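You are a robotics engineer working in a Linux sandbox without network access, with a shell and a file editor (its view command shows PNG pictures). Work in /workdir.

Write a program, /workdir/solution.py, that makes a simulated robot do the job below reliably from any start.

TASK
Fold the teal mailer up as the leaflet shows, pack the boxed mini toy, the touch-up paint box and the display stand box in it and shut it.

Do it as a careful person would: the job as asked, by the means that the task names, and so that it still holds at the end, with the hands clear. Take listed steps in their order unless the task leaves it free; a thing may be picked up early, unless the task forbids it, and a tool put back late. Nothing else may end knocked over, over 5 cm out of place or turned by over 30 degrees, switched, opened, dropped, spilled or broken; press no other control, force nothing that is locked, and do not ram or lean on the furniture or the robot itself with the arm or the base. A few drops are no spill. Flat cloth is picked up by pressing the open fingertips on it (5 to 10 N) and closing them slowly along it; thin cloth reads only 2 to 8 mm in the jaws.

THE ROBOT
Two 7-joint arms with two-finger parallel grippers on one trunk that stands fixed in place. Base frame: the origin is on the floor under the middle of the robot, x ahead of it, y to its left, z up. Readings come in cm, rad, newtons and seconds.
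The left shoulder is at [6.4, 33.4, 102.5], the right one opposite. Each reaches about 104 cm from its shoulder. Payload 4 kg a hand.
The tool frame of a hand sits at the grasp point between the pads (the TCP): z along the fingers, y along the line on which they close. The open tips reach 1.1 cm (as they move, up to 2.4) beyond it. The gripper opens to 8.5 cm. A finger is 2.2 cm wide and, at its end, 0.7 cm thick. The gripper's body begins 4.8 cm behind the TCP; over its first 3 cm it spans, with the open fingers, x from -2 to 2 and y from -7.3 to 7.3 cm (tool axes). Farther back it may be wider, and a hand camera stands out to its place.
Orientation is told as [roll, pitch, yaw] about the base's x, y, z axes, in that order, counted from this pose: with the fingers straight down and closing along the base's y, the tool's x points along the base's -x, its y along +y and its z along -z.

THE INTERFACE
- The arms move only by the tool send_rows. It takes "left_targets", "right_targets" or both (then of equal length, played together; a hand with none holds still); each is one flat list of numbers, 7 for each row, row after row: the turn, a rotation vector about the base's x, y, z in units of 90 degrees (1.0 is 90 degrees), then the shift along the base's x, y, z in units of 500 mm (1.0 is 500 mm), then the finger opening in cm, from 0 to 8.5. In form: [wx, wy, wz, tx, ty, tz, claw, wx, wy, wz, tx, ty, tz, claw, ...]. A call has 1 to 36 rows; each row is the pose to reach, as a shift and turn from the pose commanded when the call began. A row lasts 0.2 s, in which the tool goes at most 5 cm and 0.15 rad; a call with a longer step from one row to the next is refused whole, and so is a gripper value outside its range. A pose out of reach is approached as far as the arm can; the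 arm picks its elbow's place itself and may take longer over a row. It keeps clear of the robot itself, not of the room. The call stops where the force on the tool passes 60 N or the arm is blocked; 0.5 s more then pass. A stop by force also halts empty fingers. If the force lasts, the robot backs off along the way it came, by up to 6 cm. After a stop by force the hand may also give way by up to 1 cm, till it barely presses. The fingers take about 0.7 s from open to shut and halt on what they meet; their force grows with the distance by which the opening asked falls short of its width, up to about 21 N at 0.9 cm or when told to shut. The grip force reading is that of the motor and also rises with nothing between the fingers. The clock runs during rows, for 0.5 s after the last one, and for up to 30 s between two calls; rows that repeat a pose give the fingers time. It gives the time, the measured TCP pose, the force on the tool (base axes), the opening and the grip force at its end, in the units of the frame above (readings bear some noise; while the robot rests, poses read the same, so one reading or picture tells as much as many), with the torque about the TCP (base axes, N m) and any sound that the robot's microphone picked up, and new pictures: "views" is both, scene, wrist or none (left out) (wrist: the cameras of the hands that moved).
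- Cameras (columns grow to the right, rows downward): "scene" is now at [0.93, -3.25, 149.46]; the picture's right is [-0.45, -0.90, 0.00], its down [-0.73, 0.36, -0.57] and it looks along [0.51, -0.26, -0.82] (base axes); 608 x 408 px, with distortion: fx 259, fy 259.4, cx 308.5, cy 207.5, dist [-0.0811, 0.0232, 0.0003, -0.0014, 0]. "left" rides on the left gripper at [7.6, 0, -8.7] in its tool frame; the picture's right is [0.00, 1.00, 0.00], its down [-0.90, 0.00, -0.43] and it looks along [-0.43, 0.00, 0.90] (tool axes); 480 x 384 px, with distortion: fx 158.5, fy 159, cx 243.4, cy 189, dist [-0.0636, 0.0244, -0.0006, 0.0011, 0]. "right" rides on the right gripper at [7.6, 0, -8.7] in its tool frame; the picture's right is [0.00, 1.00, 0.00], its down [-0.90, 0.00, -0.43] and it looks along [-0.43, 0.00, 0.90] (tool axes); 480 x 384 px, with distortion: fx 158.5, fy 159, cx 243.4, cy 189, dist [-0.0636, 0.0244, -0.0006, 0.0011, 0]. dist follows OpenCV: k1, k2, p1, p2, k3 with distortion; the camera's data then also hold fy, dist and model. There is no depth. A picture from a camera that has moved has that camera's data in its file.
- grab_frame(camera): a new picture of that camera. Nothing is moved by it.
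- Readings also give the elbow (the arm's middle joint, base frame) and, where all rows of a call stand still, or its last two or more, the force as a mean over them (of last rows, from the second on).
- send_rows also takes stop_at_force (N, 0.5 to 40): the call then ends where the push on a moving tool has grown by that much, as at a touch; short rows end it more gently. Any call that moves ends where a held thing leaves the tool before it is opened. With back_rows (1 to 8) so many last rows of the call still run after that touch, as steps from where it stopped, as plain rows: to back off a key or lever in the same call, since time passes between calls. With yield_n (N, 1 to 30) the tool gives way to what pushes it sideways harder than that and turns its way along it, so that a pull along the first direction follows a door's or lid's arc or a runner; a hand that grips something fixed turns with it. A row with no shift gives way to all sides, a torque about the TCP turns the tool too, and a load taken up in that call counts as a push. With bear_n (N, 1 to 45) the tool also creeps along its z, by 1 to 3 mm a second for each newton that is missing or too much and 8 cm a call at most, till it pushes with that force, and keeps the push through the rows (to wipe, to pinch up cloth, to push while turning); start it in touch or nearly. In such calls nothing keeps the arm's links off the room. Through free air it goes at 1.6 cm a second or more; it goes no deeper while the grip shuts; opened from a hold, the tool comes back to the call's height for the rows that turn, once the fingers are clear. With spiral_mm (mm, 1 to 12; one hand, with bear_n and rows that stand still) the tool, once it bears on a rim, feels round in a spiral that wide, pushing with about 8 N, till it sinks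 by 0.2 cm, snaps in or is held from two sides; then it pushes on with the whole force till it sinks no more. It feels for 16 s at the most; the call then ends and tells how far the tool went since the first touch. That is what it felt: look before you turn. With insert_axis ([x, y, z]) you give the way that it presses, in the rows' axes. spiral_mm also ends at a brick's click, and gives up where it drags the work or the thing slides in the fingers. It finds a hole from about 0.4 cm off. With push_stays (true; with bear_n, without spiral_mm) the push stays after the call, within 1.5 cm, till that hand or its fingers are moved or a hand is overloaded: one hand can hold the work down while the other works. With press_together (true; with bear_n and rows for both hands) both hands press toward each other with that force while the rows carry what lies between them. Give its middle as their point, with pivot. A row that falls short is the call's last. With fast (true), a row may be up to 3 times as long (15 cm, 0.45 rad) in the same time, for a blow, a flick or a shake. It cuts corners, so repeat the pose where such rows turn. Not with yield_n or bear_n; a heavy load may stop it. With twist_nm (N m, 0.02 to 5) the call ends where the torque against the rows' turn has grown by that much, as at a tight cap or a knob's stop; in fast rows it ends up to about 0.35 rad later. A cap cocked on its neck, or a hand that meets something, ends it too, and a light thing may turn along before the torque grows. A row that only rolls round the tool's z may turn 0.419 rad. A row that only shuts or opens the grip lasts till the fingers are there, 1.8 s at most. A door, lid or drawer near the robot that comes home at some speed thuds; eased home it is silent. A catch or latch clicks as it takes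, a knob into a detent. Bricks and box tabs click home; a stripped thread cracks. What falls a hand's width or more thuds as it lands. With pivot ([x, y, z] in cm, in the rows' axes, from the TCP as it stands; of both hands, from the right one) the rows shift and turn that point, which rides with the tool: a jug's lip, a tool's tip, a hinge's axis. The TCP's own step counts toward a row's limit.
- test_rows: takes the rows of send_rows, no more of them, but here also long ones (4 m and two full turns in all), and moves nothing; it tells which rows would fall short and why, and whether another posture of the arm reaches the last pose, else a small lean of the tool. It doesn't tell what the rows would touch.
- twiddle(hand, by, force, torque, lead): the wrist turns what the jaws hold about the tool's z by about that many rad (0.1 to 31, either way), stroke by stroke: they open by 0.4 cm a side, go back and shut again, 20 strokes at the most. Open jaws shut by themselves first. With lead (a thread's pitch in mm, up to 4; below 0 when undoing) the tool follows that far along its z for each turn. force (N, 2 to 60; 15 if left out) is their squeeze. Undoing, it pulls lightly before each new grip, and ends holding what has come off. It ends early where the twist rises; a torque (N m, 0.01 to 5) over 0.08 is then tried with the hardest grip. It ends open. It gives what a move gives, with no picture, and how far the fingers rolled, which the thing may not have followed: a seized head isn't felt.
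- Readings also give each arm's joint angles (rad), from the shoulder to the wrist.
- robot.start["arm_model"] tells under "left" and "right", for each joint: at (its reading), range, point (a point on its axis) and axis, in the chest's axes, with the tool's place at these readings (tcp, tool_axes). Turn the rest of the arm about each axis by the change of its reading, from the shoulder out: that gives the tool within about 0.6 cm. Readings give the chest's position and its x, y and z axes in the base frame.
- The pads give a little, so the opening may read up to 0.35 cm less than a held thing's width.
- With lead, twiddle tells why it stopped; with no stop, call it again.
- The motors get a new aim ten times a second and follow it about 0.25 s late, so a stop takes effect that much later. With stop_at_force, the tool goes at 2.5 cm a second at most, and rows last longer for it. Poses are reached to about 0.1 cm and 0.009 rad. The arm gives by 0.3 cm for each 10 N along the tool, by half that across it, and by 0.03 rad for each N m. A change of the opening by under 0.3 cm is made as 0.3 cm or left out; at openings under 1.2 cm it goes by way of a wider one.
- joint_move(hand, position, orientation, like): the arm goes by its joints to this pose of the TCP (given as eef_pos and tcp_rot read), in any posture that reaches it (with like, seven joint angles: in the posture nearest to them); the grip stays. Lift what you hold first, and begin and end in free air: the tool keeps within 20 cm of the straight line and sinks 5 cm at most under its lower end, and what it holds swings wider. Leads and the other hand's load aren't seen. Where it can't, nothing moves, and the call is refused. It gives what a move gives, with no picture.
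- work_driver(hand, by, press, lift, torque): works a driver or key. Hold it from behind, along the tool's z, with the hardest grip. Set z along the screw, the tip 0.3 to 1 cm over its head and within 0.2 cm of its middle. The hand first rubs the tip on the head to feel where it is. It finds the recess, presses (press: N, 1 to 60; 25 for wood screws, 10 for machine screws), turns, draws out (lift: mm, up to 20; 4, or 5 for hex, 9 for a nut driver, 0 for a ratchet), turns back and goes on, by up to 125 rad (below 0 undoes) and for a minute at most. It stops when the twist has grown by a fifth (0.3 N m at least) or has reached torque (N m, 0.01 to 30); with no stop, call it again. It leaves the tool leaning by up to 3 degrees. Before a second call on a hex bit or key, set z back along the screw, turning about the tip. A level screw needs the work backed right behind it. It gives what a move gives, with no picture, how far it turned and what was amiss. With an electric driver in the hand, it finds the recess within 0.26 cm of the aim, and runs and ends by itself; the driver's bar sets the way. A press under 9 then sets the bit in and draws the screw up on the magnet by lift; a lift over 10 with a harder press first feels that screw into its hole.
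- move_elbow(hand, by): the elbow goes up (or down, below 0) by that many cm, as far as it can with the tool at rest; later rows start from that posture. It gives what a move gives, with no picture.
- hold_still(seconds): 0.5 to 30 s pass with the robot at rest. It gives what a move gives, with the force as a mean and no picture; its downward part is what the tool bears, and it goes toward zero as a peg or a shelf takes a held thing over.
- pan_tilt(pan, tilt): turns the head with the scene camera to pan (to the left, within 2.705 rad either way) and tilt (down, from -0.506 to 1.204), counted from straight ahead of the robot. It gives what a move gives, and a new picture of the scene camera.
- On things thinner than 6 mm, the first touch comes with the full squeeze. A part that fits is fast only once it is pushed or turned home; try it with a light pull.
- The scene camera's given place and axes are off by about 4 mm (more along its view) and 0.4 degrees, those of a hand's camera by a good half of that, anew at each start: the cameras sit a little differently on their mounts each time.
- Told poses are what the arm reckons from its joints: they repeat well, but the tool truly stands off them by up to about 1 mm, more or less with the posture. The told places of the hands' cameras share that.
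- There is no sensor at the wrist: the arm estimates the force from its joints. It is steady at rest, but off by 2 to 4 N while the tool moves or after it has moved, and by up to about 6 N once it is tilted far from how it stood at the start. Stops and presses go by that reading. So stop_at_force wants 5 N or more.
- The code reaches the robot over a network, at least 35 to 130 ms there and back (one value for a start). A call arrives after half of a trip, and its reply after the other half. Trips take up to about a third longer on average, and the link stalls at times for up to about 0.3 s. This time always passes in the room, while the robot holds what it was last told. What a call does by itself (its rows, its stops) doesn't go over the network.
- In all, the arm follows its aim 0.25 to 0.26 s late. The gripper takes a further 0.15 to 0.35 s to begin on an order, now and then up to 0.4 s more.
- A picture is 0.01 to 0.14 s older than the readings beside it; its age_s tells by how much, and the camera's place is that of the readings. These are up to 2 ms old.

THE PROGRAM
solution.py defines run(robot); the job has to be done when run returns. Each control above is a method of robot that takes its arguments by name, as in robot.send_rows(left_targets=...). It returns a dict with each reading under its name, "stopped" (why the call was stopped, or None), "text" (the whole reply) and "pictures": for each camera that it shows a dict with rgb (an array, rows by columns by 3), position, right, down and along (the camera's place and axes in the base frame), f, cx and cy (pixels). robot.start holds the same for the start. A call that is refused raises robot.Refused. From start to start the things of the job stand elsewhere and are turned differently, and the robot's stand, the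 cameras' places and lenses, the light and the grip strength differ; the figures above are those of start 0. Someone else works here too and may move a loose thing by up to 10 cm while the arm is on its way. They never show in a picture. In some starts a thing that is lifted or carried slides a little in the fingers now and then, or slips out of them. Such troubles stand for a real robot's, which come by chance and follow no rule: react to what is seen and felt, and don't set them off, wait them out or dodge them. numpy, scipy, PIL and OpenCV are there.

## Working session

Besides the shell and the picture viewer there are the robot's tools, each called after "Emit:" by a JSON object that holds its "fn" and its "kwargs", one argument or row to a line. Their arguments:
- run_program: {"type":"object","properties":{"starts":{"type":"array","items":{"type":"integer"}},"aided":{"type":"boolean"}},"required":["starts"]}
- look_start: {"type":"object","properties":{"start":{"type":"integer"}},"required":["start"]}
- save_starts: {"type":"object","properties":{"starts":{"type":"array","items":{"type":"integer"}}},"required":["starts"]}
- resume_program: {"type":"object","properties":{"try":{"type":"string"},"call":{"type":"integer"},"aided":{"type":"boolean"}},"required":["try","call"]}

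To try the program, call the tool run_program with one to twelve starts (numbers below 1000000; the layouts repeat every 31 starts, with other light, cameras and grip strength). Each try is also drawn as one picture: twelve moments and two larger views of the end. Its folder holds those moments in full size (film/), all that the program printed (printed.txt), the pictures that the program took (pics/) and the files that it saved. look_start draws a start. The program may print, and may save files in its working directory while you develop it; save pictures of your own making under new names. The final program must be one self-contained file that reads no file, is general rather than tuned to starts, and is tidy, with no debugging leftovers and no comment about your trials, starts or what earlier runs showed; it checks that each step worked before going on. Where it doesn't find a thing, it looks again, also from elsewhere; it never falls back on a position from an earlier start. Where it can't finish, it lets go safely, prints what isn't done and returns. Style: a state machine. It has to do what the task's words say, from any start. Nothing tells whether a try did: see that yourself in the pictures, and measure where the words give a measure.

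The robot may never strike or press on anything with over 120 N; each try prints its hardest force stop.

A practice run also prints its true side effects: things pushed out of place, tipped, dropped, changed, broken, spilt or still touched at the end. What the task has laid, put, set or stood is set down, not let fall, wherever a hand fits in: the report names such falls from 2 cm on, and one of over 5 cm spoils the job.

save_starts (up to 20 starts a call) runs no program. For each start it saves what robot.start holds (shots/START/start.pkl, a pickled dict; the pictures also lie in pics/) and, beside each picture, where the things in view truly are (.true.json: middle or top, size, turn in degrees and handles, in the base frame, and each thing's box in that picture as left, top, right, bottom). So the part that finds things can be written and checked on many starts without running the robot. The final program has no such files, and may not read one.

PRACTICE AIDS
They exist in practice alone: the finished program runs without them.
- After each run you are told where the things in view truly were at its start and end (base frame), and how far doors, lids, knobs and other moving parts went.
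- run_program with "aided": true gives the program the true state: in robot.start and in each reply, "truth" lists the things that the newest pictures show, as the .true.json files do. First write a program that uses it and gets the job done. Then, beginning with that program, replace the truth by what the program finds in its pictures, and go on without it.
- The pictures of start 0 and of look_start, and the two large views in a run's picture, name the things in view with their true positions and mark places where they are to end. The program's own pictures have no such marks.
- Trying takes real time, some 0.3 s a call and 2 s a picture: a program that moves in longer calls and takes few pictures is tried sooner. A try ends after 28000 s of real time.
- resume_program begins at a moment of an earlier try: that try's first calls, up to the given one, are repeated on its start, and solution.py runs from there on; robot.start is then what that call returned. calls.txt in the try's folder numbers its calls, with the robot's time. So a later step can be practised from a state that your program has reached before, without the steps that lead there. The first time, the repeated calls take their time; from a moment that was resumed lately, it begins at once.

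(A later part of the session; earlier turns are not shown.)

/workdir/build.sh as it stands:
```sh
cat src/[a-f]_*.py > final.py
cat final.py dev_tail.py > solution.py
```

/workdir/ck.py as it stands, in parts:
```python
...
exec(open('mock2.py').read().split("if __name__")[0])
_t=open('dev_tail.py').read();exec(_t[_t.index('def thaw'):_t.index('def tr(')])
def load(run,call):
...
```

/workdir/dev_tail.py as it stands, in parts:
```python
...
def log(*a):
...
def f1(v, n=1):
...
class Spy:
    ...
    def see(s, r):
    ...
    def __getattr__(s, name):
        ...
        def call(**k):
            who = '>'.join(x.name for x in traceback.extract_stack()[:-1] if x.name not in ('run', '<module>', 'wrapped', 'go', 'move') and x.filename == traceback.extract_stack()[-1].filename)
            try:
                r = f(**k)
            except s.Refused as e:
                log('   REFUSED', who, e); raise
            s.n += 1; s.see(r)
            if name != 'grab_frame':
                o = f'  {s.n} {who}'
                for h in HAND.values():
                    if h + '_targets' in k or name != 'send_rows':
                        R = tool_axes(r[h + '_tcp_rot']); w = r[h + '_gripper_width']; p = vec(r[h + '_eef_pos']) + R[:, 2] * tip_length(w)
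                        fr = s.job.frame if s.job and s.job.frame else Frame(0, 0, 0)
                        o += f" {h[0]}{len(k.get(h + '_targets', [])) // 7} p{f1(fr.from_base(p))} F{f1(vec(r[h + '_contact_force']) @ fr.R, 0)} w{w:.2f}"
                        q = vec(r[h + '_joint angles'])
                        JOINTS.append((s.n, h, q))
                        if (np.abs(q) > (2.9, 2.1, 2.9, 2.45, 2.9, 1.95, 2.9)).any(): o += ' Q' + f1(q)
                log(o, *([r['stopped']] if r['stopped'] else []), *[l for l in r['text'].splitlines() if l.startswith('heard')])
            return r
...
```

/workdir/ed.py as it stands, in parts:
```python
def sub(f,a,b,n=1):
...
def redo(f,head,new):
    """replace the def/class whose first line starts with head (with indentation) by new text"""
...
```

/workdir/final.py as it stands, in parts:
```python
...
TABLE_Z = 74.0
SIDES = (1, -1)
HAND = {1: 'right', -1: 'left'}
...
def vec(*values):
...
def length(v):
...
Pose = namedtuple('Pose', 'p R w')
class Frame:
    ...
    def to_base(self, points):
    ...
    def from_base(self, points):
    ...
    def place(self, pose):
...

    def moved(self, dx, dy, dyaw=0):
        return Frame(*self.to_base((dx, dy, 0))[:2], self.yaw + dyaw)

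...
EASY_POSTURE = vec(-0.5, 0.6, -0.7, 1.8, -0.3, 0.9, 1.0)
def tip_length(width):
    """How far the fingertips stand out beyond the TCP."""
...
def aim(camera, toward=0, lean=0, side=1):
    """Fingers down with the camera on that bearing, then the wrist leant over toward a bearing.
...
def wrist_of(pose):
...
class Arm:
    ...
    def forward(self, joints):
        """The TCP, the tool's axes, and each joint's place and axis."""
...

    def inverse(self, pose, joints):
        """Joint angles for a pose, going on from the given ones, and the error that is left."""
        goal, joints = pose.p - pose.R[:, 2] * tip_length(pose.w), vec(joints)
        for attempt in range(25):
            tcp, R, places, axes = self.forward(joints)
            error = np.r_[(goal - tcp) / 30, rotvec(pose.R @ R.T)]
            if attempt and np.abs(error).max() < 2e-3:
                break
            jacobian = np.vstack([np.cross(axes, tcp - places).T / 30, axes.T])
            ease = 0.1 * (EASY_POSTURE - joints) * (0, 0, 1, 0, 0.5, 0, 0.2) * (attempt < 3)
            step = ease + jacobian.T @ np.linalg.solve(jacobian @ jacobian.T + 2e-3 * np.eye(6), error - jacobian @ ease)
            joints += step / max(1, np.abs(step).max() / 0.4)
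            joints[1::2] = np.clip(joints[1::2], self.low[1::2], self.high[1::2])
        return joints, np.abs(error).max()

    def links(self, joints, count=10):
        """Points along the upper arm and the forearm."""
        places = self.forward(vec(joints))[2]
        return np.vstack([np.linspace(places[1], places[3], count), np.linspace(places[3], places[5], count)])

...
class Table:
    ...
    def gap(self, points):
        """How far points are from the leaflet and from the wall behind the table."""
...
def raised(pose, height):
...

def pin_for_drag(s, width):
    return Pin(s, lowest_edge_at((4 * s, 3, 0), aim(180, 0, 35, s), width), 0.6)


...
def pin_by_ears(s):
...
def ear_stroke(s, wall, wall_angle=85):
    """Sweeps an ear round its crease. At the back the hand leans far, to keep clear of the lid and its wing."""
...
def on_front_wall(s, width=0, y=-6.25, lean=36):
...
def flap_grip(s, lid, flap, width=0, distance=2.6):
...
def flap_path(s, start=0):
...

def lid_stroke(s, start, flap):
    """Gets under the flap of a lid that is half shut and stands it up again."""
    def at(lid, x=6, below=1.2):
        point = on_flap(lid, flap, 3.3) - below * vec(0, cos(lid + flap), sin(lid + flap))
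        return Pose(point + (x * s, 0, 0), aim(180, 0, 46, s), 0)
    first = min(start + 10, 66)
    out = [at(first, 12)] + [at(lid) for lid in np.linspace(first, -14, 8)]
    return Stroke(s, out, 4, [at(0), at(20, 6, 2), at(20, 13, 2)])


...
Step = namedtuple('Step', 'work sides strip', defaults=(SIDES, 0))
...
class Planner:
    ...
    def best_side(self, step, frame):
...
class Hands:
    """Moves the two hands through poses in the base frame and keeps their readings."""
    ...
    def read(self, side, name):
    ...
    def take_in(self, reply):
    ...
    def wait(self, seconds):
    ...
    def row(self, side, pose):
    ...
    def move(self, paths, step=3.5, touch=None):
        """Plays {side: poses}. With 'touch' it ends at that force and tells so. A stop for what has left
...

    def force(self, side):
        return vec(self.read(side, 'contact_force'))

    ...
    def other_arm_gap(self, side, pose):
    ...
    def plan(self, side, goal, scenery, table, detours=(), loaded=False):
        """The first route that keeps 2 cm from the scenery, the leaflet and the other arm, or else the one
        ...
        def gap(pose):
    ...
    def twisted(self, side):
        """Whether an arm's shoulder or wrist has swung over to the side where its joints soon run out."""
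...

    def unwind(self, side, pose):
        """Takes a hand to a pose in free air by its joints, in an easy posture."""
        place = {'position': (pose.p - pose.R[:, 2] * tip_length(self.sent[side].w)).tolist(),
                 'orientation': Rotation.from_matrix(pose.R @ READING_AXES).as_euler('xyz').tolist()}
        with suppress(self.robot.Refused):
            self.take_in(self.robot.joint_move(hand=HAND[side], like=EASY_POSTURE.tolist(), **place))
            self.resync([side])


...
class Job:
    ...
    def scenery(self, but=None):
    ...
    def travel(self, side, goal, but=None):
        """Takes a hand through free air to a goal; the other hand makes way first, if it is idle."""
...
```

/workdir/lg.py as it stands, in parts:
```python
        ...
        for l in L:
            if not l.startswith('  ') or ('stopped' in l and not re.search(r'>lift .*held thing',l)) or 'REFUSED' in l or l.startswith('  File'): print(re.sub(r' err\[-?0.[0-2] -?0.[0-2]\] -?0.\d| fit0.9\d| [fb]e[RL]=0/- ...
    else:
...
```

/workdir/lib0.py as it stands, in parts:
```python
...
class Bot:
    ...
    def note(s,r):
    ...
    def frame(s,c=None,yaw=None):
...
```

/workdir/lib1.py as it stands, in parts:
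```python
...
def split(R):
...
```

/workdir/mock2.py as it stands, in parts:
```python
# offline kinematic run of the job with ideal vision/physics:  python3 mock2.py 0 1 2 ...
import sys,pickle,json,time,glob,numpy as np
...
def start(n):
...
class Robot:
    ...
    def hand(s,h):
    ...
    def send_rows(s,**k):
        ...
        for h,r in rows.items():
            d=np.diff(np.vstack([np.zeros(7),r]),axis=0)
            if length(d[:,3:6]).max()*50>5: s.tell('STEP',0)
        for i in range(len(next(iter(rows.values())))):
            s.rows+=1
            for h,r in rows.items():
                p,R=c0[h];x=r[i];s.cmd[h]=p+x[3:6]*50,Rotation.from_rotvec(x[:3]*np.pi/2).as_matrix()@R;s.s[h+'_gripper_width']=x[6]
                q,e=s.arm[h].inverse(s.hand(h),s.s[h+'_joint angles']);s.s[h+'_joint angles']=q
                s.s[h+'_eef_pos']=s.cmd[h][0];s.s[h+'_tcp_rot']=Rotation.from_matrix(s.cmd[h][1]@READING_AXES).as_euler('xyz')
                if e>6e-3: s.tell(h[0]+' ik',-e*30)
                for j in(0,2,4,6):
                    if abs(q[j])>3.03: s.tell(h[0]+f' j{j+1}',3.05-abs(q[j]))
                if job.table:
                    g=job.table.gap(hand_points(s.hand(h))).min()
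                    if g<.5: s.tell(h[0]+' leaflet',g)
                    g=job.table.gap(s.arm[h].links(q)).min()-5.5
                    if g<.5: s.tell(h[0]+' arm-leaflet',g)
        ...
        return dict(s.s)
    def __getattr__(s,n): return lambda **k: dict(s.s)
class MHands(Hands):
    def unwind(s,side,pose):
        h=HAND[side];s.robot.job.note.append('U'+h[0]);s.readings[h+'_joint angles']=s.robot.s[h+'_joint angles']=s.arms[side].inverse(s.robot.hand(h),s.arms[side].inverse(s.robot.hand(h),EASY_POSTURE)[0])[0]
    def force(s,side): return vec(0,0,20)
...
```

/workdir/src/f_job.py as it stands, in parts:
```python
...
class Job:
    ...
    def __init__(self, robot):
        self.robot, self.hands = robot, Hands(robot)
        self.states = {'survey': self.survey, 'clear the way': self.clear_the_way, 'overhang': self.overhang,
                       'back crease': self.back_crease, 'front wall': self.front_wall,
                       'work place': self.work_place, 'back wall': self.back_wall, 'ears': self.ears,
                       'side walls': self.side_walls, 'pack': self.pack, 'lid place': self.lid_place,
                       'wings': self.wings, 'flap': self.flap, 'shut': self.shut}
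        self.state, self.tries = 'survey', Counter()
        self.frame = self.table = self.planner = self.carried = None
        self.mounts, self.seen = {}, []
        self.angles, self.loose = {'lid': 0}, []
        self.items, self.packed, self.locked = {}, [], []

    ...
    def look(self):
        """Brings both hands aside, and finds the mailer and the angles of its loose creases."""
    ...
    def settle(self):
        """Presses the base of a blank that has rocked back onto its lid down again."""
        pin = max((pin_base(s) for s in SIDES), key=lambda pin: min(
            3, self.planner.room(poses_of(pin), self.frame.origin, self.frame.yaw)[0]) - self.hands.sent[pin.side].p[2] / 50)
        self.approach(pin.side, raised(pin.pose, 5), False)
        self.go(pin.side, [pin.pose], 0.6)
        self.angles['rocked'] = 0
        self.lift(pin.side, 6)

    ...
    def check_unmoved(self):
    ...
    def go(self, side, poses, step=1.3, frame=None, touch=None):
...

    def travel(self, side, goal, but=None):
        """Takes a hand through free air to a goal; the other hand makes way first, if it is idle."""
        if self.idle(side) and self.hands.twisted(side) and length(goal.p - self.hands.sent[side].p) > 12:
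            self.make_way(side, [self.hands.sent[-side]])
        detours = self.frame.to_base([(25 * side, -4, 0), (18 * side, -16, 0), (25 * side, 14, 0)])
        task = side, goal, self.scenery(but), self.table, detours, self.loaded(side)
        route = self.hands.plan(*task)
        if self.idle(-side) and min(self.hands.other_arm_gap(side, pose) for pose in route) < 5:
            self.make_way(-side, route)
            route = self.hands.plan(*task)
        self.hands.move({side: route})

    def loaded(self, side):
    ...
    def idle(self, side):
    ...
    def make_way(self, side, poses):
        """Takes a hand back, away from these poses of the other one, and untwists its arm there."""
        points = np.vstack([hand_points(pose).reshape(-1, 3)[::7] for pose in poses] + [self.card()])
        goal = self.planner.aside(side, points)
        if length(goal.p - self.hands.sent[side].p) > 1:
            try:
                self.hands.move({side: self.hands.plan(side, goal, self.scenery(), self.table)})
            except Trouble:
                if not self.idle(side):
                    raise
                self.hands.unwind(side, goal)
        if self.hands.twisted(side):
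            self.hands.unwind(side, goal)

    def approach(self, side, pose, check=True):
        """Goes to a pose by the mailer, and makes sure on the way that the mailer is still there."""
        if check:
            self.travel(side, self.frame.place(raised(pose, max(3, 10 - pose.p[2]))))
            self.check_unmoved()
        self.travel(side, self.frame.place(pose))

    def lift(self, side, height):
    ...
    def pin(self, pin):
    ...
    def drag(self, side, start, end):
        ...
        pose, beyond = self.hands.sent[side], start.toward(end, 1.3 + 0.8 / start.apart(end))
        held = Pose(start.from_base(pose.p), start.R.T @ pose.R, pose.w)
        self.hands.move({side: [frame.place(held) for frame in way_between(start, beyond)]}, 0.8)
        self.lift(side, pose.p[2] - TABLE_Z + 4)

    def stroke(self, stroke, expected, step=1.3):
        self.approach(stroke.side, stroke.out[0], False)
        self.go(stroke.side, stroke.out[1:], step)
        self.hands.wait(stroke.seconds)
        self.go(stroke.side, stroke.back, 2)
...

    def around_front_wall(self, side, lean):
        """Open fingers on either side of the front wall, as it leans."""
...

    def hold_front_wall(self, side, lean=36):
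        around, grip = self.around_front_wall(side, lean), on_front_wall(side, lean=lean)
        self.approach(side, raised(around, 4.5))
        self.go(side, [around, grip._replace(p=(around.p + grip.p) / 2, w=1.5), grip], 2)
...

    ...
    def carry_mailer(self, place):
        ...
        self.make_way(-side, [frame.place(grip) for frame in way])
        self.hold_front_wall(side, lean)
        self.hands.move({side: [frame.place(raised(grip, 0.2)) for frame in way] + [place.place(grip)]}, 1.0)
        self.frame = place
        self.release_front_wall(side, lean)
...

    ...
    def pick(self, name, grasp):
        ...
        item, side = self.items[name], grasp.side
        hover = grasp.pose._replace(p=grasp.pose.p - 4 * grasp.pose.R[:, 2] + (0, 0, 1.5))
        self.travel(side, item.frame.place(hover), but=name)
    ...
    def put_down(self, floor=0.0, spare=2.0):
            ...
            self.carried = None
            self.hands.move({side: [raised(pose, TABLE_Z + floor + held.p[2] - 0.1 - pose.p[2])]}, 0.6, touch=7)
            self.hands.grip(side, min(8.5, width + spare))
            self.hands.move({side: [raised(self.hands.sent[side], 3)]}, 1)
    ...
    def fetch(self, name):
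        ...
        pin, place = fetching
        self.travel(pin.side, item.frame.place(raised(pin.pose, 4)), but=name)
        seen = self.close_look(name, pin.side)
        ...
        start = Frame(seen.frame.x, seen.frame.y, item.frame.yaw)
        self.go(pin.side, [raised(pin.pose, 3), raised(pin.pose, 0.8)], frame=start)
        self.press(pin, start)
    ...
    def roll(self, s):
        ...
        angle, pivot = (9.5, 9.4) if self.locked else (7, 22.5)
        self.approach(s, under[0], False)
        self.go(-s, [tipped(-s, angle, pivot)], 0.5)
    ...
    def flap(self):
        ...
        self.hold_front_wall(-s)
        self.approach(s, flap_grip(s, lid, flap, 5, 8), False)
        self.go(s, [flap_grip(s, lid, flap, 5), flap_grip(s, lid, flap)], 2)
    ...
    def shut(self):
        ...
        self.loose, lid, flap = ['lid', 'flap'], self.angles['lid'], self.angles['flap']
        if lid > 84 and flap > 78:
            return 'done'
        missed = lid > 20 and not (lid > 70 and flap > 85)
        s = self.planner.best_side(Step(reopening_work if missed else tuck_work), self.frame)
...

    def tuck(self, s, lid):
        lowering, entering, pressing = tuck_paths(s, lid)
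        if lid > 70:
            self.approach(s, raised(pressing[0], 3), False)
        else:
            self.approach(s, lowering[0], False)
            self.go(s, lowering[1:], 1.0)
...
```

```bash
cd /workdir && grep -h "ears>stroke" runs/058_start42/log.txt runs/057_start12/log.txt | grep " l[0-9]" | grep -v wait | cut -c1-140; python3 tmp/el.py 058_start42 172 192 left; cat > tmp/q.py <<'E'
import re,glob,collections
C=collections.defaultdict(list)
for f in glob.glob('runs/05[78]_*/log.txt')+glob.glob('runs/049_*/log.txt'):
    for l in open(f):
        m=re.match(r'  \d+ (\S+) ([lr])\d+ p.*? Q\[([^]]*)\]',l)
        if m and 'wait' not in m[1] and 'start19' not in f:
            q=[float(x) for x in m[3].split()];k=[i+1 for i in(0,2,4,6) if abs(q[i])>=3.0]
            if k: C[m[1][:40],m[2],tuple(k)].append(f.split('start')[1].split('/')[0])
for k,v in sorted(C.items()): print(k,sorted(set(v)))
E
python3 tmp/q.py; python3 -c "
import pickle;print(pickle.load(open('shots/0/start.pkl','rb'))['arm_model']['left']['range'])"
```

```text
  177 ears>stroke>approach>travel l10 p[-16.1 12.0 3.2] F[-0 -0 0] w0.00
  178 ears>stroke l23 p[-6.1 3.4 3.9] F[-1 0 -0] w0.00
  180 ears>stroke l10 p[-15.0 3.0 3.4] F[1 0 -1] w0.00
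  181 ears>stroke>approach>travel l16 p[-13.4 -11.4 2.8] F[0 0 0] w0.00
  182 ears>stroke l16 p[-6.1 -3.7 2.8] F[-2 1 0] w0.00 Q[0.6 1.3 -1.3 1.0 -1.9 -1.4 3.0]
  184 ears>stroke l6 p[-15.1 -3.2 2.8] F[0 -1 0] w0.00
  141 ears>stroke>approach>travel l10 p[-16.1 12.0 3.3] F[-1 -1 1] w0.00
  142 ears>stroke l23 p[-6.1 3.4 4.0] F[-2 -1 1] w0.00
  144 ears>stroke l10 p[-15.1 3.1 3.4] F[-1 -0 1] w0.00
  145 ears>stroke>approach>travel l17 p[-13.4 -11.2 2.8] F[-0 -2 1] w0.00
  146 ears>stroke l16 p[-6.1 -3.4 2.8] F[-1 -1 2] w0.00 Q[0.8 1.5 -1.6 0.7 -1.6 -1.6 3.1]
  148 ears>stroke l6 p[-15.1 -3.1 2.8] F[1 -2 1] w0.00
177 ears>stroke>approach>travel elbow [ 46.  42. 110.] wrist [45. 14. 96.] q [-0.2  1.4 -1.1  1.9 -0.5 -0.4  1.8]
178 ears>stroke elbow [ 40.   9. 108.] wrist [ 26. -19. 102.] q [ 0.6  1.5 -1.4  1.4 -1.  -1.6  1.2]
180 ears>stroke elbow [ 48.  30. 108.] wrist [30.  6. 98.] q [ 0.1  1.4 -1.2  2.1 -0.5 -1.2  1.4]
181 ears>stroke>approach>travel elbow [ 41.  14. 116.] wrist [ 32. -16. 110.] q [ 0.5  1.2 -1.3  1.4 -1.9 -1.3  2.6]
182 ears>stroke elbow [ 40.  10. 113.] wrist [ 41. -21. 110.] q [ 0.6  1.3 -1.3  1.  -1.9 -1.4  3. ]
184 ears>stroke elbow [ 43.  19. 116.] wrist [ 40. -12. 110.] q [ 0.4  1.3 -1.3  1.4 -1.9 -1.3  2.8]
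187 ears>look>stand_by>travel elbow [ 40.  33. 127.] wrist [ 50.   6. 114.] q [ 0.   1.  -1.   1.5 -2.7 -0.8  0. ]
188 ears>look>stand_by>travel elbow [ 44.  36. 120.] wrist [ 63.  10. 117.] q [-0.   1.2 -1.2  1.1 -2.7 -1.2 -2. ]
[30.4 -7.6 74. ] 48.62897391394939
('back_crease>look>settle>approach>travel', 'l', (7,)) ['20']
('ears>stroke', 'l', (7,)) ['12', '42', '7']
('flap', 'l', (5,)) ['15', '16', '39']
('front_wall>look>stand_by>travel', 'l', (7,)) ['20']
('shut>approach>travel>make_way', 'l', (5,)) ['0', '23', '24', '25', '26', '39', '4', '42']
('shut>approach>travel>make_way', 'r', (5,)) ['10']
('side_walls>square_back_wall>stroke', 'l', (7,)) ['12']
('wings>stroke', 'l', (5,)) ['14', '6']
('wings>stroke', 'l', (5, 7)) ['16', '20']
('wings>stroke', 'r', (7,)) ['27', '6']
[[-3.05433, 3.05433], [-2.19911, 2.19911], [-3.05433, 3.05433], [0.03491, 2.53073], [-3.05433, 3.05433], [-2.04204, 2.04204], [-3.05433, 3.05433]]
```

```bash
cd /workdir && cat > tmp/x.py <<'E'
def experiment(job, spy):
    h = job.hands; R = spy._r
    def show(tag):
        print(tag, *[f1(h.read(s, 'elbow'), 0) + f1(h.read(s, 'joint angles')) for s in SIDES])
    def test(side, poses):
        r = R.test_rows(**{HAND[side] + '_targets': np.concatenate([h.row(side, p) for p in poses]).tolist()})
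        print(len(poses), {k: str(v)[:900] for k, v in r.items() if k in ('text', 'stopped') or k not in h.readings})
    h.take_in(R.move_elbow(hand='left', by=30))
    job.travel(-1, job.frame.place(raised(pin_by_ears(-1).pose, 3))); show('pin')
    st = ear_stroke(1, 'back', 91)
    route = h.plan(1, job.frame.place(st.out[0]), job.scenery(), job.table)
    test(1, route[::2] + [job.frame.place(p) for p in st.out + st.back])
    test(1, route[::2] + [job.frame.place(p) for p in st.out])
    test(1, route)
    h.move({1: route}); show('start')
    test(1, [job.frame.place(p) for p in st.out[1:]])
    h.take_in(R.move_elbow(hand='right', by=-15)); show('down')
    test(1, [job.frame.place(p) for p in st.out[1:]])
E
python3 res.py 058_start19 247 x:tmp/x.py
```

```text
runs/058_start19 247 back wall
```

Emit:
{"fn": "resume_program", "kwargs": {
  "try": "runs/058_start19",
  "call": 247,
  "aided": true
}}

```text
start 19: the program ran to its end; ended at 599 s after 9 calls; force stops 0; side effects: none; picture: runs/060_start19/film.png
truly, at the start (base frame, cm): teal mailer middle [51.7, 31.3, 74.1], turned -16.0 degrees; boxed mini toy middle [38.9, 53.4, 75.3], turned -16.0 degrees; teal mailer inside top [51.8, 31.7, 74.3], turned -16.0 degrees; touch-up paint box middle [79.0, 39.9, 74.9], turned 104.0 degrees; display stand box middle [82.3, 63.3, 74.8], turned -123.0 degrees; mailer leaflet middle [55.6, 71.6, 88.2], turned 1.0 degrees; teal mailer left lid wing middle [46.6, 52.0, 74.1], turned to 0.0 degrees (shut 90.0, open 0.0); light switch rocker middle [50.0, 78.3, 119.3], turned to 7.0 degrees (shut -7.0, open 7.0); teal mailer left back ear middle [42.9, 43.4, 74.1], turned to 0.0 degrees (shut 90.0, open 0.0); teal mailer lid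 middle [56.7, 49.1, 74.1], turned to -0.0 degrees (shut 90.0, open 0.0); teal mailer tuck flap middle [59.1, 57.5, 74.1], turned to -0.0 degrees (shut 90.0, open 0.0); teal mailer back wall middle [54.2, 40.3, 74.1], turned to -0.0 degrees (shut 90.0, open 0.0); teal mailer left wall top middle [36.3, 35.7, 74.1], turned to 0.0 degrees (shut 90.0, open 0.0); teal mailer left outer wall middle [39.7, 34.7, 74.1], turned to 0.0 degrees (shut 90.0, open 0.0); teal mailer left inner wall middle [33.0, 36.6, 74.1], turned to 0.0 degrees (shut 90.0, open 0.0); teal mailer left front ear middle [37.9, 25.7, 74.1], turned to -0.0 degrees (shut 90.0, open 0.0)
truly, at the end (base frame, cm): teal mailer middle [39.6, 30.5, 74.2], turned -92.0 degrees; boxed mini toy middle [30.3, 58.2, 75.3], turned 25.0 degrees; teal mailer inside top [40.0, 30.5, 74.3], turned -92.0 degrees; touch-up paint box middle [82.3, 40.4, 74.9], turned 60.0 degrees; display stand box middle [82.3, 63.3, 74.8], turned -123.0 degrees; teal mailer left wall top middle [40.2, 46.5, 74.2], turned to 0.5 degrees (shut 90.0, open 0.0); teal mailer left outer wall middle [40.1, 43.0, 74.1], turned to -0.0 degrees (shut 90.0, open 0.0); teal mailer left back ear middle [48.9, 41.9, 75.6], turned to 0.1 degrees (shut 90.0, open 0.0); teal mailer left inner wall middle [40.4, 49.9, 74.2], turned to 0.1 degrees (shut 90.0, open 0.0); teal mailer right lid wing middle [56.3, 19.3, 80.0], turned to 0.0 degrees (shut 90.0, open 0.0); teal mailer right back ear middle [47.9, 18.4, 75.6], turned to 0.0 degrees (shut 90.0, open 0.0); teal mailer left front ear middle [33.1, 42.5, 77.0], turned to -3.8 degrees (shut 90.0, open 0.0); teal mailer left lid wing middle [57.1, 40.4, 80.0], turned to 0.2 degrees (shut 90.0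, open 0.0); teal mailer right inner wall middle [38.8, 11.1, 74.1], turned to -0.0 degrees (shut 90.0, open 0.0); teal mailer right wall top middle [39.0, 14.5, 74.1], turned to -0.0 degrees (shut 90.0, open 0.0); teal mailer back wall middle [48.5, 30.2, 75.7], turned to 28.3 degrees (shut 90.0, open 0.0)
truly, parts that move: teal mailer left lid wing turns from 90 (shut) to 0 (open) degrees: 0 at the start, 0 to 0.2 on the way, 0.2 at the end; light switch rocker turns from -7 (shut) to 7 (open) degrees: 7 at the start, 7 to 7 on the way, 7 at the end; teal mailer left back ear turns from 90 (shut) to 0 (open) degrees: 0 at the start, 0 to 0.1 on the way, 0.1 at the end; teal mailer lid turns from 90 (shut) to 0 (open) degrees: -0 at the start, -0.5 to -0 on the way, -0.5 at the end; teal mailer tuck flap turns from 90 (shut) to 0 (open) degrees: -0 at the start, -0 to -0 on the way, -0 at the end; teal mailer back wall turns from 90 (shut) to 0 (open) degrees: -0 at the start, -0 to 28.3 on the way, 28.3 at the end; teal mailer left wall top turns from 90 (shut) to 0 (open) degrees: 0 at the start, 0 to 0.5 on the way, 0.5 at the end; teal mailer left outer wall turns from 90 (shut) to 0 (open) degrees: 0 at the start, 0 to 0 on the way, -0 at the end
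pin [34 -22 132][0.4 0.8 0.0 1.3 -0.7 1.2 1.9] [26 56 131][-0.8 0.8 -0.3 1.7 -0.2 0.9 2.4]
18 {'stopped': 'None', 'text': 'every row is in reach', 'every row is in reach': ''}
13 {'stopped': 'None', 'text': 'every row is in reach', 'every row is in reach': ''}
6 {'stopped': 'None', 'text': 'every row is in reach', 'every row is in reach': ''}
start [41 -27 125][0.2 1.0 -0.3 1.8 -2.0 0.6 2.9] [26 56 131][-0.8 0.8 -0.3 1.8 -0.2 0.9 2.4]
9 {'stopped': 'None', 'text': "right hand would fall short: row 7, 8, 9 (row 7: the arm would meet the robot's body; short by 1.5 cm and 0.175 rad; another posture of the arm reaches the last pose)", 'right hand would fall short': "row 7, 8, 9 (row 7: the arm would meet the robot's body; short by 1.5 cm and 0.175 rad; another posture of the arm reaches the last pose)"}
down [26 3 110][1.1 1.4 1.2 1.9 -2.3 1.7 2.2] [26 56 131][-0.8 0.8 -0.3 1.8 -0.2 0.9 2.4]
9 {'stopped': 'None', 'text': "right hand would fall short: row 7, 8, 9 (row 7: the arm would meet the robot's body; short by 1.5 cm and 0.175 rad; another posture of the arm reaches the last pose)", 'right hand would fall short': "row 7, 8, 9 (row 7: the arm would meet the robot's body; short by 1.5 cm and 0.175 rad; another posture of the arm reaches the last pose)"}
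```

```bash
cd /workdir && cat > tmp/el2.py <<'E'
exec(open('ck.py').read())
import re
for d in sorted(glob.glob('runs/05[78]_*')+glob.glob('runs/049_*')):
    run=d[5:];c=pickle.load(open(d+'/ckpt.pkl','rb'));j=load(run,list(c)[2]);J=pickle.load(open(d+'/joints.pkl','rb'))
    W={int(m[1]):m[2] for m in (re.match(r'  (\d+) (\S+)',l) for l in open(d+'/log.txt')) if m}
    o=[]
    for n,h,q in J:
        a=j.hands.arms[1 if h=='right' else -1];pl=a.forward(q)[2];o.append((j.table.gap(pl[3]),j.table.gap(a.links(q)).min(),n,h[0],pl[3][2]))
    a=min(o);b=min(o,key=lambda e:e[1]);print(run[4:],'elbow %.0f'%a[0],a[3],'z%.0f'%a[4],W[a[2]][:30],'| links %.0f'%b[1],b[3],W[b[2]][:30],'| n<18:',sum(e[0]<18 for e in o))
E
python3 tmp/el2.py | awk '$3<26'
```

```text
start14 elbow 10 l z113 ears>stroke>approach>travel | links 10 l ears>stroke>approach>travel | n<18: 8
start16 elbow 20 l z108 ears>stroke>approach>travel | links 13 l back_wall>stroke>approach>trav | n<18: 0
start17 elbow 20 l z113 ears>stroke>approach>travel | links 12 l back_wall>stroke>approach>trav | n<18: 0
start18 elbow 25 l z104 ears>stroke>approach>travel | links 11 l back_wall>stroke>approach>trav | n<18: 0
start4 elbow 10 l z114 ears>stroke>approach>travel | links 10 l pack>pick>travel | n<18: 20
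start6 elbow 10 l z110 ears>stroke>approach>travel | links 10 l ears>stroke>approach>travel | n<18: 11
start7 elbow 15 l z110 ears>stroke | links 10 l back_wall>stroke>approach>trav | n<18: 2
start9 elbow 14 l z112 wings>stroke>approach>travel | links 10 l back_wall>stroke>approach>trav | n<18: 5
start0 elbow 6 l z118 side_walls>hold_front_wall>app | links 6 l side_walls>hold_front_wall>app | n<18: 17
start13 elbow 15 l z113 ears>stroke>approach>travel | links 11 l back_wall>stroke>approach>trav | n<18: 1
start22 elbow 19 l z108 wings>stroke>approach>travel | links 11 l wings>stroke>approach>travel | n<18: 0
start23 elbow 11 l z112 ears>stroke>approach>travel | links 11 l pack>set_in>pick | n<18: 32
start24 elbow 11 l z115 wings>stroke>approach>travel | links 11 l back_wall>stroke>approach>trav | n<18: 14
start25 elbow 16 l z115 ears>stroke>approach>travel | links 13 l back_wall>stroke>approach>trav | n<18: 1
start5 elbow 9 l z99 side_walls>roll | links 9 l side_walls>roll | n<18: 30
start19 elbow 6 l z114 ears>pin>press | links 6 l ears>pin>press | n<18: 45
start26 elbow 10 l z113 ears>stroke>approach>travel | links 10 l ears>stroke>approach>travel | n<18: 10
start27 elbow 20 l z112 ears>stroke | links 13 l back_wall>stroke>approach>trav | n<18: 0
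start28 elbow 15 l z114 wings>stroke>approach>travel | links 11 l back_wall>stroke>approach>trav | n<18: 4
start29 elbow 15 l z114 ears>stroke>approach>travel | links 13 l back_wall>stroke>approach>trav | n<18: 3
start30 elbow 14 l z112 wings>stroke>approach>travel | links 11 l back_wall>stroke>approach>trav | n<18: 9
start36 elbow 11 l z114 ears>stroke>approach>travel | links 11 l back_wall>stroke>approach>trav | n<18: 6
start39 elbow 14 l z110 wings>stroke>approach>travel | links 10 l wings>stroke>approach>travel | n<18: 4
start44 elbow 15 l z113 ears>stroke>approach>travel | links 11 l back_wall>stroke>approach>trav | n<18: 2
```

```bash
cd /workdir && cat > tmp/el3.py <<'E'
exec(open('ck.py').read())
import re
for run in sys.argv[1:]:
    d='runs/'+run;c=pickle.load(open(d+'/ckpt.pkl','rb'));j=load(run,list(c)[2]);J=pickle.load(open(d+'/joints.pkl','rb'))
    W={int(m[1]):m[2] for m in (re.match(r'  (\d+) (\S+)',l) for l in open(d+'/log.txt')) if m}
    last=99;print(run);o=[]
    for n,h,q in J:
        if h=='left':
            a=j.hands.arms[-1];pl=a.forward(q)[2];g=j.table.gap(pl[3])
            if abs(g-last)>2.5 and min(g,last)<20: o.append('%d %s %.0f/z%.0f/j3 %.1f'%(n,re.sub('>approach>travel','>go',W[n])[-16:],g,pl[3][2],q[2]));last=g
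            elif g>=20: last=g
    print('  '+'; '.join(o[:22]))
E
python3 tmp/el3.py 057_start0 057_start5 049_start4; grep -o "door lever middle[^;]*" -r runs/05[78]*/printed.txt shots/{0,4,5,14,19,23,26}/pics/000_scene.true.json | head; python3 - <<'E'
import json
for n in (0,4,5,14,19,23,26):
  S={}
  for c in ('scene','left','right'):
    for t in json.load(open(f'/workdir/shots/{n}/pics/000_{c}.true.json'))['things']:
        if 'door' in t['name'] or 'switch' in t['name']: S[t['name']]=(t['centre'],t.get('size'))
  print(n,S)
E
```

```text
057_start0
  120 >stand_by>travel 10/z122/j3 -1.3; 129 k_wall>stroke>go 15/z117/j3 -1.0; 130 back_wall>stroke 23/z120/j3 -0.9; 132 back_wall>stroke 18/z128/j3 -1.0; 136 >stand_by>travel 11/z123/j3 -1.3; 140 ears>pin>go 43/z139/j3 0.0; 155 >stand_by>travel 9/z120/j3 -1.4; 164 ears>stroke 45/z128/j3 -0.4; 195 de_walls>roll>go 19/z131/j3 -0.5; 212 >stand_by>travel 15/z129/j3 -1.2; 213 >stand_by>travel 11/z124/j3 -1.2; 217 wall>go>make_way 6/z118/j3 -2.0; 218 wall>go>make_way 10/z124/j3 -2.1; 219 >make_way>unwind 41/z144/j3 -0.9; 243 >stand_by>travel 10/z122/j3 -1.3; 271 >travel>make_way 36/z143/j3 -1.4; 278 >stand_by>travel 10/z122/j3 -1.3; 338 t_in>pick>travel 39/z136/j3 0.0; 358 >stand_by>travel 10/z122/j3 -1.3; 362 ld_front_wall>go 31/z134/j3 -0.7; 372 >stand_by>travel 10/z122/j3 -1.3; 383 wings>stroke 48/z133/j3 -0.2
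057_start5
  42 >stand_by>travel 20/z127/j3 -1.1; 51 t_wall>stroke>go 76/z126/j3 0.4; 70 >stand_by>travel 20/z130/j3 -1.0; 85 >stand_by>travel 20/z130/j3 -1.0; 89 ears>pin>go 41/z139/j3 -0.2; 104 >stand_by>travel 18/z128/j3 -1.1; 113 ears>stroke>go 11/z114/j3 -1.0; 114 ears>stroke 35/z124/j3 -0.9; 116 ears>stroke 17/z121/j3 -0.8; 117 ears>stroke>go 52/z135/j3 0.2; 175 >stand_by>travel 15/z125/j3 -1.3; 183 k_wall>stroke>go 23/z130/j3 -1.0; 190 >stand_by>travel 16/z125/j3 -1.3; 196 roll>go>make_way 12/z118/j3 -2.1; 197 roll>go>make_way 15/z124/j3 -2.1; 198 >make_way>unwind 47/z144/j3 -0.9; 199 de_walls>roll>go 16/z125/j3 -0.8; 202 side_walls>roll 19/z128/j3 -0.8; 203 side_walls>roll 64/z135/j3 0.8; 242 >stand_by>travel 20/z131/j3 -1.2; 243 >stand_by>travel 15/z124/j3 -1.3; 251 k_wall>stroke>go 23/z130/j3 -1.0
049_start4
  124 >stand_by>travel 19/z131/j3 -1.1; 132 ears>stroke>go 10/z114/j3 -1.0; 133 ears>stroke 31/z121/j3 -1.0; 135 ears>stroke 14/z119/j3 -0.9; 136 ears>stroke>go 52/z137/j3 0.2; 182 >stand_by>travel 16/z126/j3 -1.3; 186 wall>go>make_way 41/z143/j3 -1.4; 210 >stand_by>travel 17/z128/j3 -1.3; 272 pack>pick>travel 13/z120/j3 -1.1; 283 ack>carry>travel 55/z136/j3 0.3; 290 >stand_by>travel 15/z124/j3 -1.4; 294 ld_front_wall>go 30/z135/j3 -0.8; 304 >stand_by>travel 14/z124/j3 -1.4; 314 wings>stroke>go 11/z117/j3 -1.2; 315 wings>stroke 47/z134/j3 -0.3; 317 wings>stroke 17/z127/j3 -1.0; 320 >stand_by>travel 13/z122/j3 -1.5; 329 flap>go 24/z131/j3 -1.3; 358 >stand_by>travel 16/z127/j3 -1.3
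0 {}
4 {}
5 {}
14 {}
19 {'light switch rocker': ([50.0, 78.3, 119.3], None)}
23 {}
26 {}
```

```bash
cd /workdir && tail -n 10 runs/060_start19/calls.txt | cut -c1-100
cat > tmp/e1.py <<'E'
from ed import *
sub('a','''    def inverse(self, pose, joints):
        """Joint angles for a pose, going on from the given ones, and the error that is left."""''','''    def inverse(self, pose, joints, like=EASY_POSTURE):
        """Joint angles for a pose, going on from the given ones, and the error that is left."""''')
sub('a',"ease = 0.1 * (EASY_POSTURE - joints)","ease = 0.1 * (like - joints)")
sub('a','''    def links(self, joints, count=10):''','''    def best_posture(self, poses, table):
        """Joint angles for the first pose from which the arm can follow all poses with the most to spare."""
        options = []
        for swivel in (0, -0.4, -0.8, -1.2):
            track = [EASY_POSTURE]
            for pose in poses[:1] * 8 + poses:
                track.append(self.inverse(pose, track[-1], np.r_[0, 0, swivel, track[-1][3:]])[0])
            elbow_room = min(table.gap(self.forward(joints)[2][3]) for joints in track[9:]) - 12
            for flip in (0, 1):
                path = vec(track[9:]) * (1, 1, 1, 1, 1, 1 - 2 * flip, 1) + flip * np.pi * vec(0, 0, 0, 0, 1, 0, 1)
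                path -= 2 * np.pi * np.round((path.max(axis=0) + path.min(axis=0)) / (4 * np.pi))
                spare = np.delete(self.high - np.abs(path), 3, axis=1).min()
                options.append((min(spare, np.abs(path[:, 5]).min() + 0.3, elbow_room / 10) + 0.1 * swivel, path[0]))
        return max(options, key=lambda option: option[0])[1]

    def links(self, joints, count=10):''')
sub('e','''    def force(self, side):''','''    def follow(self, side, route, table):
        """Goes along a route through free air. An elbow may swing out toward the wall on the way, so near
        the wall the legs are short, and the elbow is raised between them."""
        rows = self.rows({side: route}, 3.5)[side]
        while rows:
            count = int(np.clip((table.gap(vec(self.read(side, 'elbow'))) - 10) / 2, 4, 36))
            self.move({side: rows[:count]})
            rows = rows[count:]
            if table.gap(vec(self.read(side, 'elbow'))) < 17:
                with suppress(self.robot.Refused):
                    self.take_in(self.robot.move_elbow(hand=HAND[side], by=10))

    def can_follow(self, side, poses):
        """Whether the robot expects an arm to get through these poses from the posture that it has."""
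        rows = self.rows({side: poses}, 2)[side]
        rows = [self.row(side, pose) for pose in rows[::-1 - len(rows) // 36][::-1]]
        return 'fall short' not in self.robot.test_rows(**{HAND[side] + '_targets': np.concatenate(rows).tolist()})['text']

    def force(self, side):''')
sub('e','''    def unwind(self, side, pose):
        """Takes a hand to a pose in free air by its joints, in an easy posture."""''','''    def unwind(self, side, pose, posture=EASY_POSTURE):
        """Takes a hand to a pose in free air by its joints, into about this posture."""''')
sub('e',"like=EASY_POSTURE.tolist()","like=posture.tolist()")
redo('f','    def travel(','''
    def travel(self, side, goal, but=None, untwist=True):
        """Takes a hand through free air to a goal; the other hand makes way first, if it is idle."""
        if untwist and self.idle(side) and self.hands.twisted(side) and length(goal.p - self.hands.sent[side].p) > 12:
            self.make_way(side, [self.hands.sent[-side]])
        detours = self.frame.to_base([(25 * side, -4, 0), (18 * side, -16, 0), (25 * side, 14, 0)])
        task = side, goal, self.scenery(but), self.table, detours, self.loaded(side)
        route = self.hands.plan(*task)
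        if self.idle(-side) and min(self.hands.other_arm_gap(side, pose) for pose in route) < 5:
            self.make_way(-side, route)
            route = self.hands.plan(*task)
        self.hands.follow(side, route, self.table)
''')
sub('f',"self.hands.move({side: self.hands.plan(side, goal, self.scenery(), self.table)})","self.hands.follow(side, self.hands.plan(side, goal, self.scenery(), self.table), self.table)")
redo('f','    def approach(','''
    def approach(self, side, pose, then=()):
        """Goes to a pose by the mailer, and makes sure on the way that the mailer is still there."""
        self.travel(side, self.frame.place(raised(pose, max(3, 10 - pose.p[2]))))
        self.check_unmoved()
        self.get_ready(side, [pose, *then])

    def get_ready(self, side, path):
        """Goes to the start of a path. An arm that could not follow it from there takes another posture, high up."""
        arm, path = self.hands.arms[side], [self.frame.place(pose) for pose in path]
        self.travel(side, path[0])
        if path[1:] and not self.hands.can_follow(side, path[1:]):
            high = raised(path[0], TABLE_Z + 35 - path[0].p[2])
            home = (arm.shoulder - wrist_of(high)) * (1, 1, 0)
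            high = high._replace(p=high.p + home / length(home) * max(0, length(arm.shoulder - wrist_of(high)) - 66))
            self.travel(side, high)
            way = self.hands.rows({side: path}, 5)[side]
            self.hands.unwind(side, high, arm.best_posture([high] + way, self.table))
            self.travel(side, path[0], untwist=False)
''')
sub('f',"self.approach(pin.side, raised(pin.pose, 5), False)","self.get_ready(pin.side, [raised(pin.pose, 5)])")
sub('f',"self.approach(stroke.side, stroke.out[0], False)","self.get_ready(stroke.side, stroke.out + stroke.back)")
sub('f',"""    def hold_front_wall(self, side, lean=36):
        around, grip = self.around_front_wall(side, lean), on_front_wall(side, lean=lean)
        self.approach(side, raised(around, 4.5))""","""    def hold_front_wall(self, side, lean=36, then=()):
        around, grip = self.around_front_wall(side, lean), on_front_wall(side, lean=lean)
        self.approach(side, raised(around, 4.5), [grip, *then])""")
sub('f',"""        self.hold_front_wall(side, lean)
        self.hands.move({side: [frame.place(raised(grip, 0.2)) for frame in way] + [place.place(grip)]}, 1.0)
""","""        path = [self.frame.local(frame.place(raised(grip, 0.2))) for frame in way]
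        self.hold_front_wall(side, lean, path)
        self.go(side, path + [raised(path[-1], -0.2)], 1.0)
""")
sub('a',"""    def moved(self, dx""","""    def local(self, pose):
        return Pose(self.from_base(pose.p), self.R.T @ pose.R, pose.w)

    def moved(self, dx""")
sub('f',"""        held = Pose(start.from_base(pose.p), start.R.T @ pose.R, pose.w)
        self.hands.move({side: [frame.place(held) for frame""","""        self.hands.move({side: [frame.place(start.local(pose)) for frame""")
sub('f',"self.approach(s, under[0], False)","self.get_ready(s, under + lifting + standing + rolling)")
sub('f',"self.approach(s, flap_grip(s, lid, flap, 5, 8), False)","self.get_ready(s, [flap_grip(s, lid, flap, 5, 8)] + flap_path(s, flap))")
sub('f',"self.approach(s, raised(pressing[0], 3), False)","self.get_ready(s, [raised(pressing[0], 3)] + pressing)")
sub('f',"self.approach(s, lowering[0], False)","self.get_ready(s, lowering + entering + pressing)")
# fetch hover, soft landing
sub('f',"self.travel(pin.side, item.frame.place(raised(pin.pose, 4)), but=name)","self.travel(pin.side, item.frame.place(drawn_back(pin.pose._replace(w=7))), but=name)")
sub('f',"[raised(pin.pose, 3), raised(pin.pose, 0.8)]","[drawn_back(pin.pose), raised(pin.pose, 0.8)]")
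sub('f',"hover = grasp.pose._replace(p=grasp.pose.p - 4 * grasp.pose.R[:, 2] + (0, 0, 1.5))","hover = drawn_back(grasp.pose)")
sub('c',"def pin_for_drag(","""def drawn_back(pose):
    \"\"\"A pose from which the hand's camera sees, between the open fingers, what they are about to touch.\"\"\"
    return pose._replace(p=pose.p - 4 * pose.R[:, 2] + (0, 0, 1.5))


def pin_for_drag(""")
sub('f',"""            self.hands.move({side: [raised(pose, TABLE_Z + floor + held.p[2] - 0.1 - pose.p[2])]}, 0.6, touch=7)
""","""            for above, step in ((0.4, 0.6), (-0.1, 0.12)):
                if self.hands.move({side: [raised(pose, TABLE_Z + floor + held.p[2] + above - pose.p[2])]}, step, touch=7):
                    break
""")
# press home
sub('f',"'wings': self.wings, 'flap': self.flap, 'shut': self.shut}","'wings': self.wings, 'flap': self.flap, 'shut': self.shut, 'press home': self.press_home}")
sub('f',"""        if lid > 84 and flap > 78:
            return 'done'
""","""        if self.is_shut():
            return 'press home'
""")
sub('f',"    def tuck(self, s, lid):","""    def is_shut(self):
        return self.angles['lid'] > 84 and self.angles['flap'] > 78

    def press_home(self):
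        \"\"\"Presses the lid's front edge level with the walls, from where the mailer has ended up.\"\"\"
        s = self.planner.best_side(Step(tuck_work), self.frame)
        self.approach(s, on_shut_lid(s, 8))
        self.go(s, [on_shut_lid(s, 7)])
        self.go(s, [on_shut_lid(s, 6.1)], 0.15)
        self.hands.wait(2)
        self.lift(s, 14)
        self.look()
        return 'done' if self.is_shut() else 'shut'

    def tuck(self, s, lid):""")
sub('c',"def lid_stroke(","""def on_shut_lid(s, z):
    return Pose(vec(3 * s, -4, z), aim(180, 0, 0, s), 0)


def lid_stroke(""")
sub('dev_tail.py',"""            s.n += 1; s.see(r)
""","""            if name == 'test_rows':
                s.n += TESTS_COUNT
                if 'fall short' in r['text']: log('?? ', s.n, who, r['text'][:170])
                return r
            s.n += 1; s.see(r)
""")
sub('dev_tail.py',"JOINTS.append((s.n, h, q))","""JOINTS.append((s.n, h, q))
                        if s.job and s.job.table and s.job.table.gap(vec(r[h + '_elbow'])) < 12: o += ' ELBOW%.0f' % s.job.table.gap(vec(r[h + '_elbow']))""")
sub('lg.py',"or 'REFUSED' in l","or 'REFUSED' in l or 'ELBOW' in l")
sub('mock2.py',"                s.s[h+'_eef_pos']=","                s.s[h+'_elbow']=s.arm[h].forward(q)[2][3];s.s[h+'_eef_pos']=")
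sub('mock2.py',"    def __getattr__(s,n)","""    def test_rows(s,**k):
        (h,r),=k.items();h=h[:-8];r=vec(r).reshape(-1,7);assert len(r)<=36;q=s.s[h+'_joint angles'];p,R=s.cmd[h];bad=0
        for x in r:
            Rr=Rotation.from_rotvec(x[:3]*np.pi/2).as_matrix()@R;q,e=s.arm[h].inverse(Pose(p+x[3:6]*50+Rr[:,2]*tip_length(x[6]),Rr,x[6]),q);bad|=np.abs(q).max()>3.08
        if bad: s.job.note.append('R'+h[0]+':'+s.job.state)
        return {'text':'fall short'*int(bad)}
    def __getattr__(s,n)""")
sub('mock2.py',"""    def unwind(s,side,pose):
        h=HAND[side];s.robot.job.note.append('U'+h[0]);s.readings[h+'_joint angles']=s.robot.s[h+'_joint angles']=s.arms[side].inverse(s.robot.hand(h),s.arms[side].inverse(s.robot.hand(h),EASY_POSTURE)[0])[0]""","""    def unwind(s,side,pose,like=EASY_POSTURE):
        h=HAND[side];s.robot.job.note.append('U'+h[0]+(str(like) if like is not EASY_POSTURE else ''));s.readings[h+'_joint angles']=s.robot.s[h+'_joint angles']=s.arms[side].inverse(s.robot.hand(h),s.arms[side].inverse(s.robot.hand(h),like,like)[0],like)[0]""")
E
PYTHONPATH=. python3 tmp/e1.py; grep -n "False)" src/f_job.py
```

```text
247 583.7 s grab_frame
248 588.2 s move_elbow
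249 592.2 s send_rows
250 592.3 s test_rows
251 592.4 s test_rows
252 592.5 s test_rows
253 595.2 s send_rows
254 595.2 s test_rows
255 598.9 s move_elbow
256 598.9 s test_rows
220:            self.travel(side, path[0], untwist=False)
313:        self.items[name] = seen._replace(close_up=False)
355:        self.items[name] = item._replace(frame=place, close_up=False)
```

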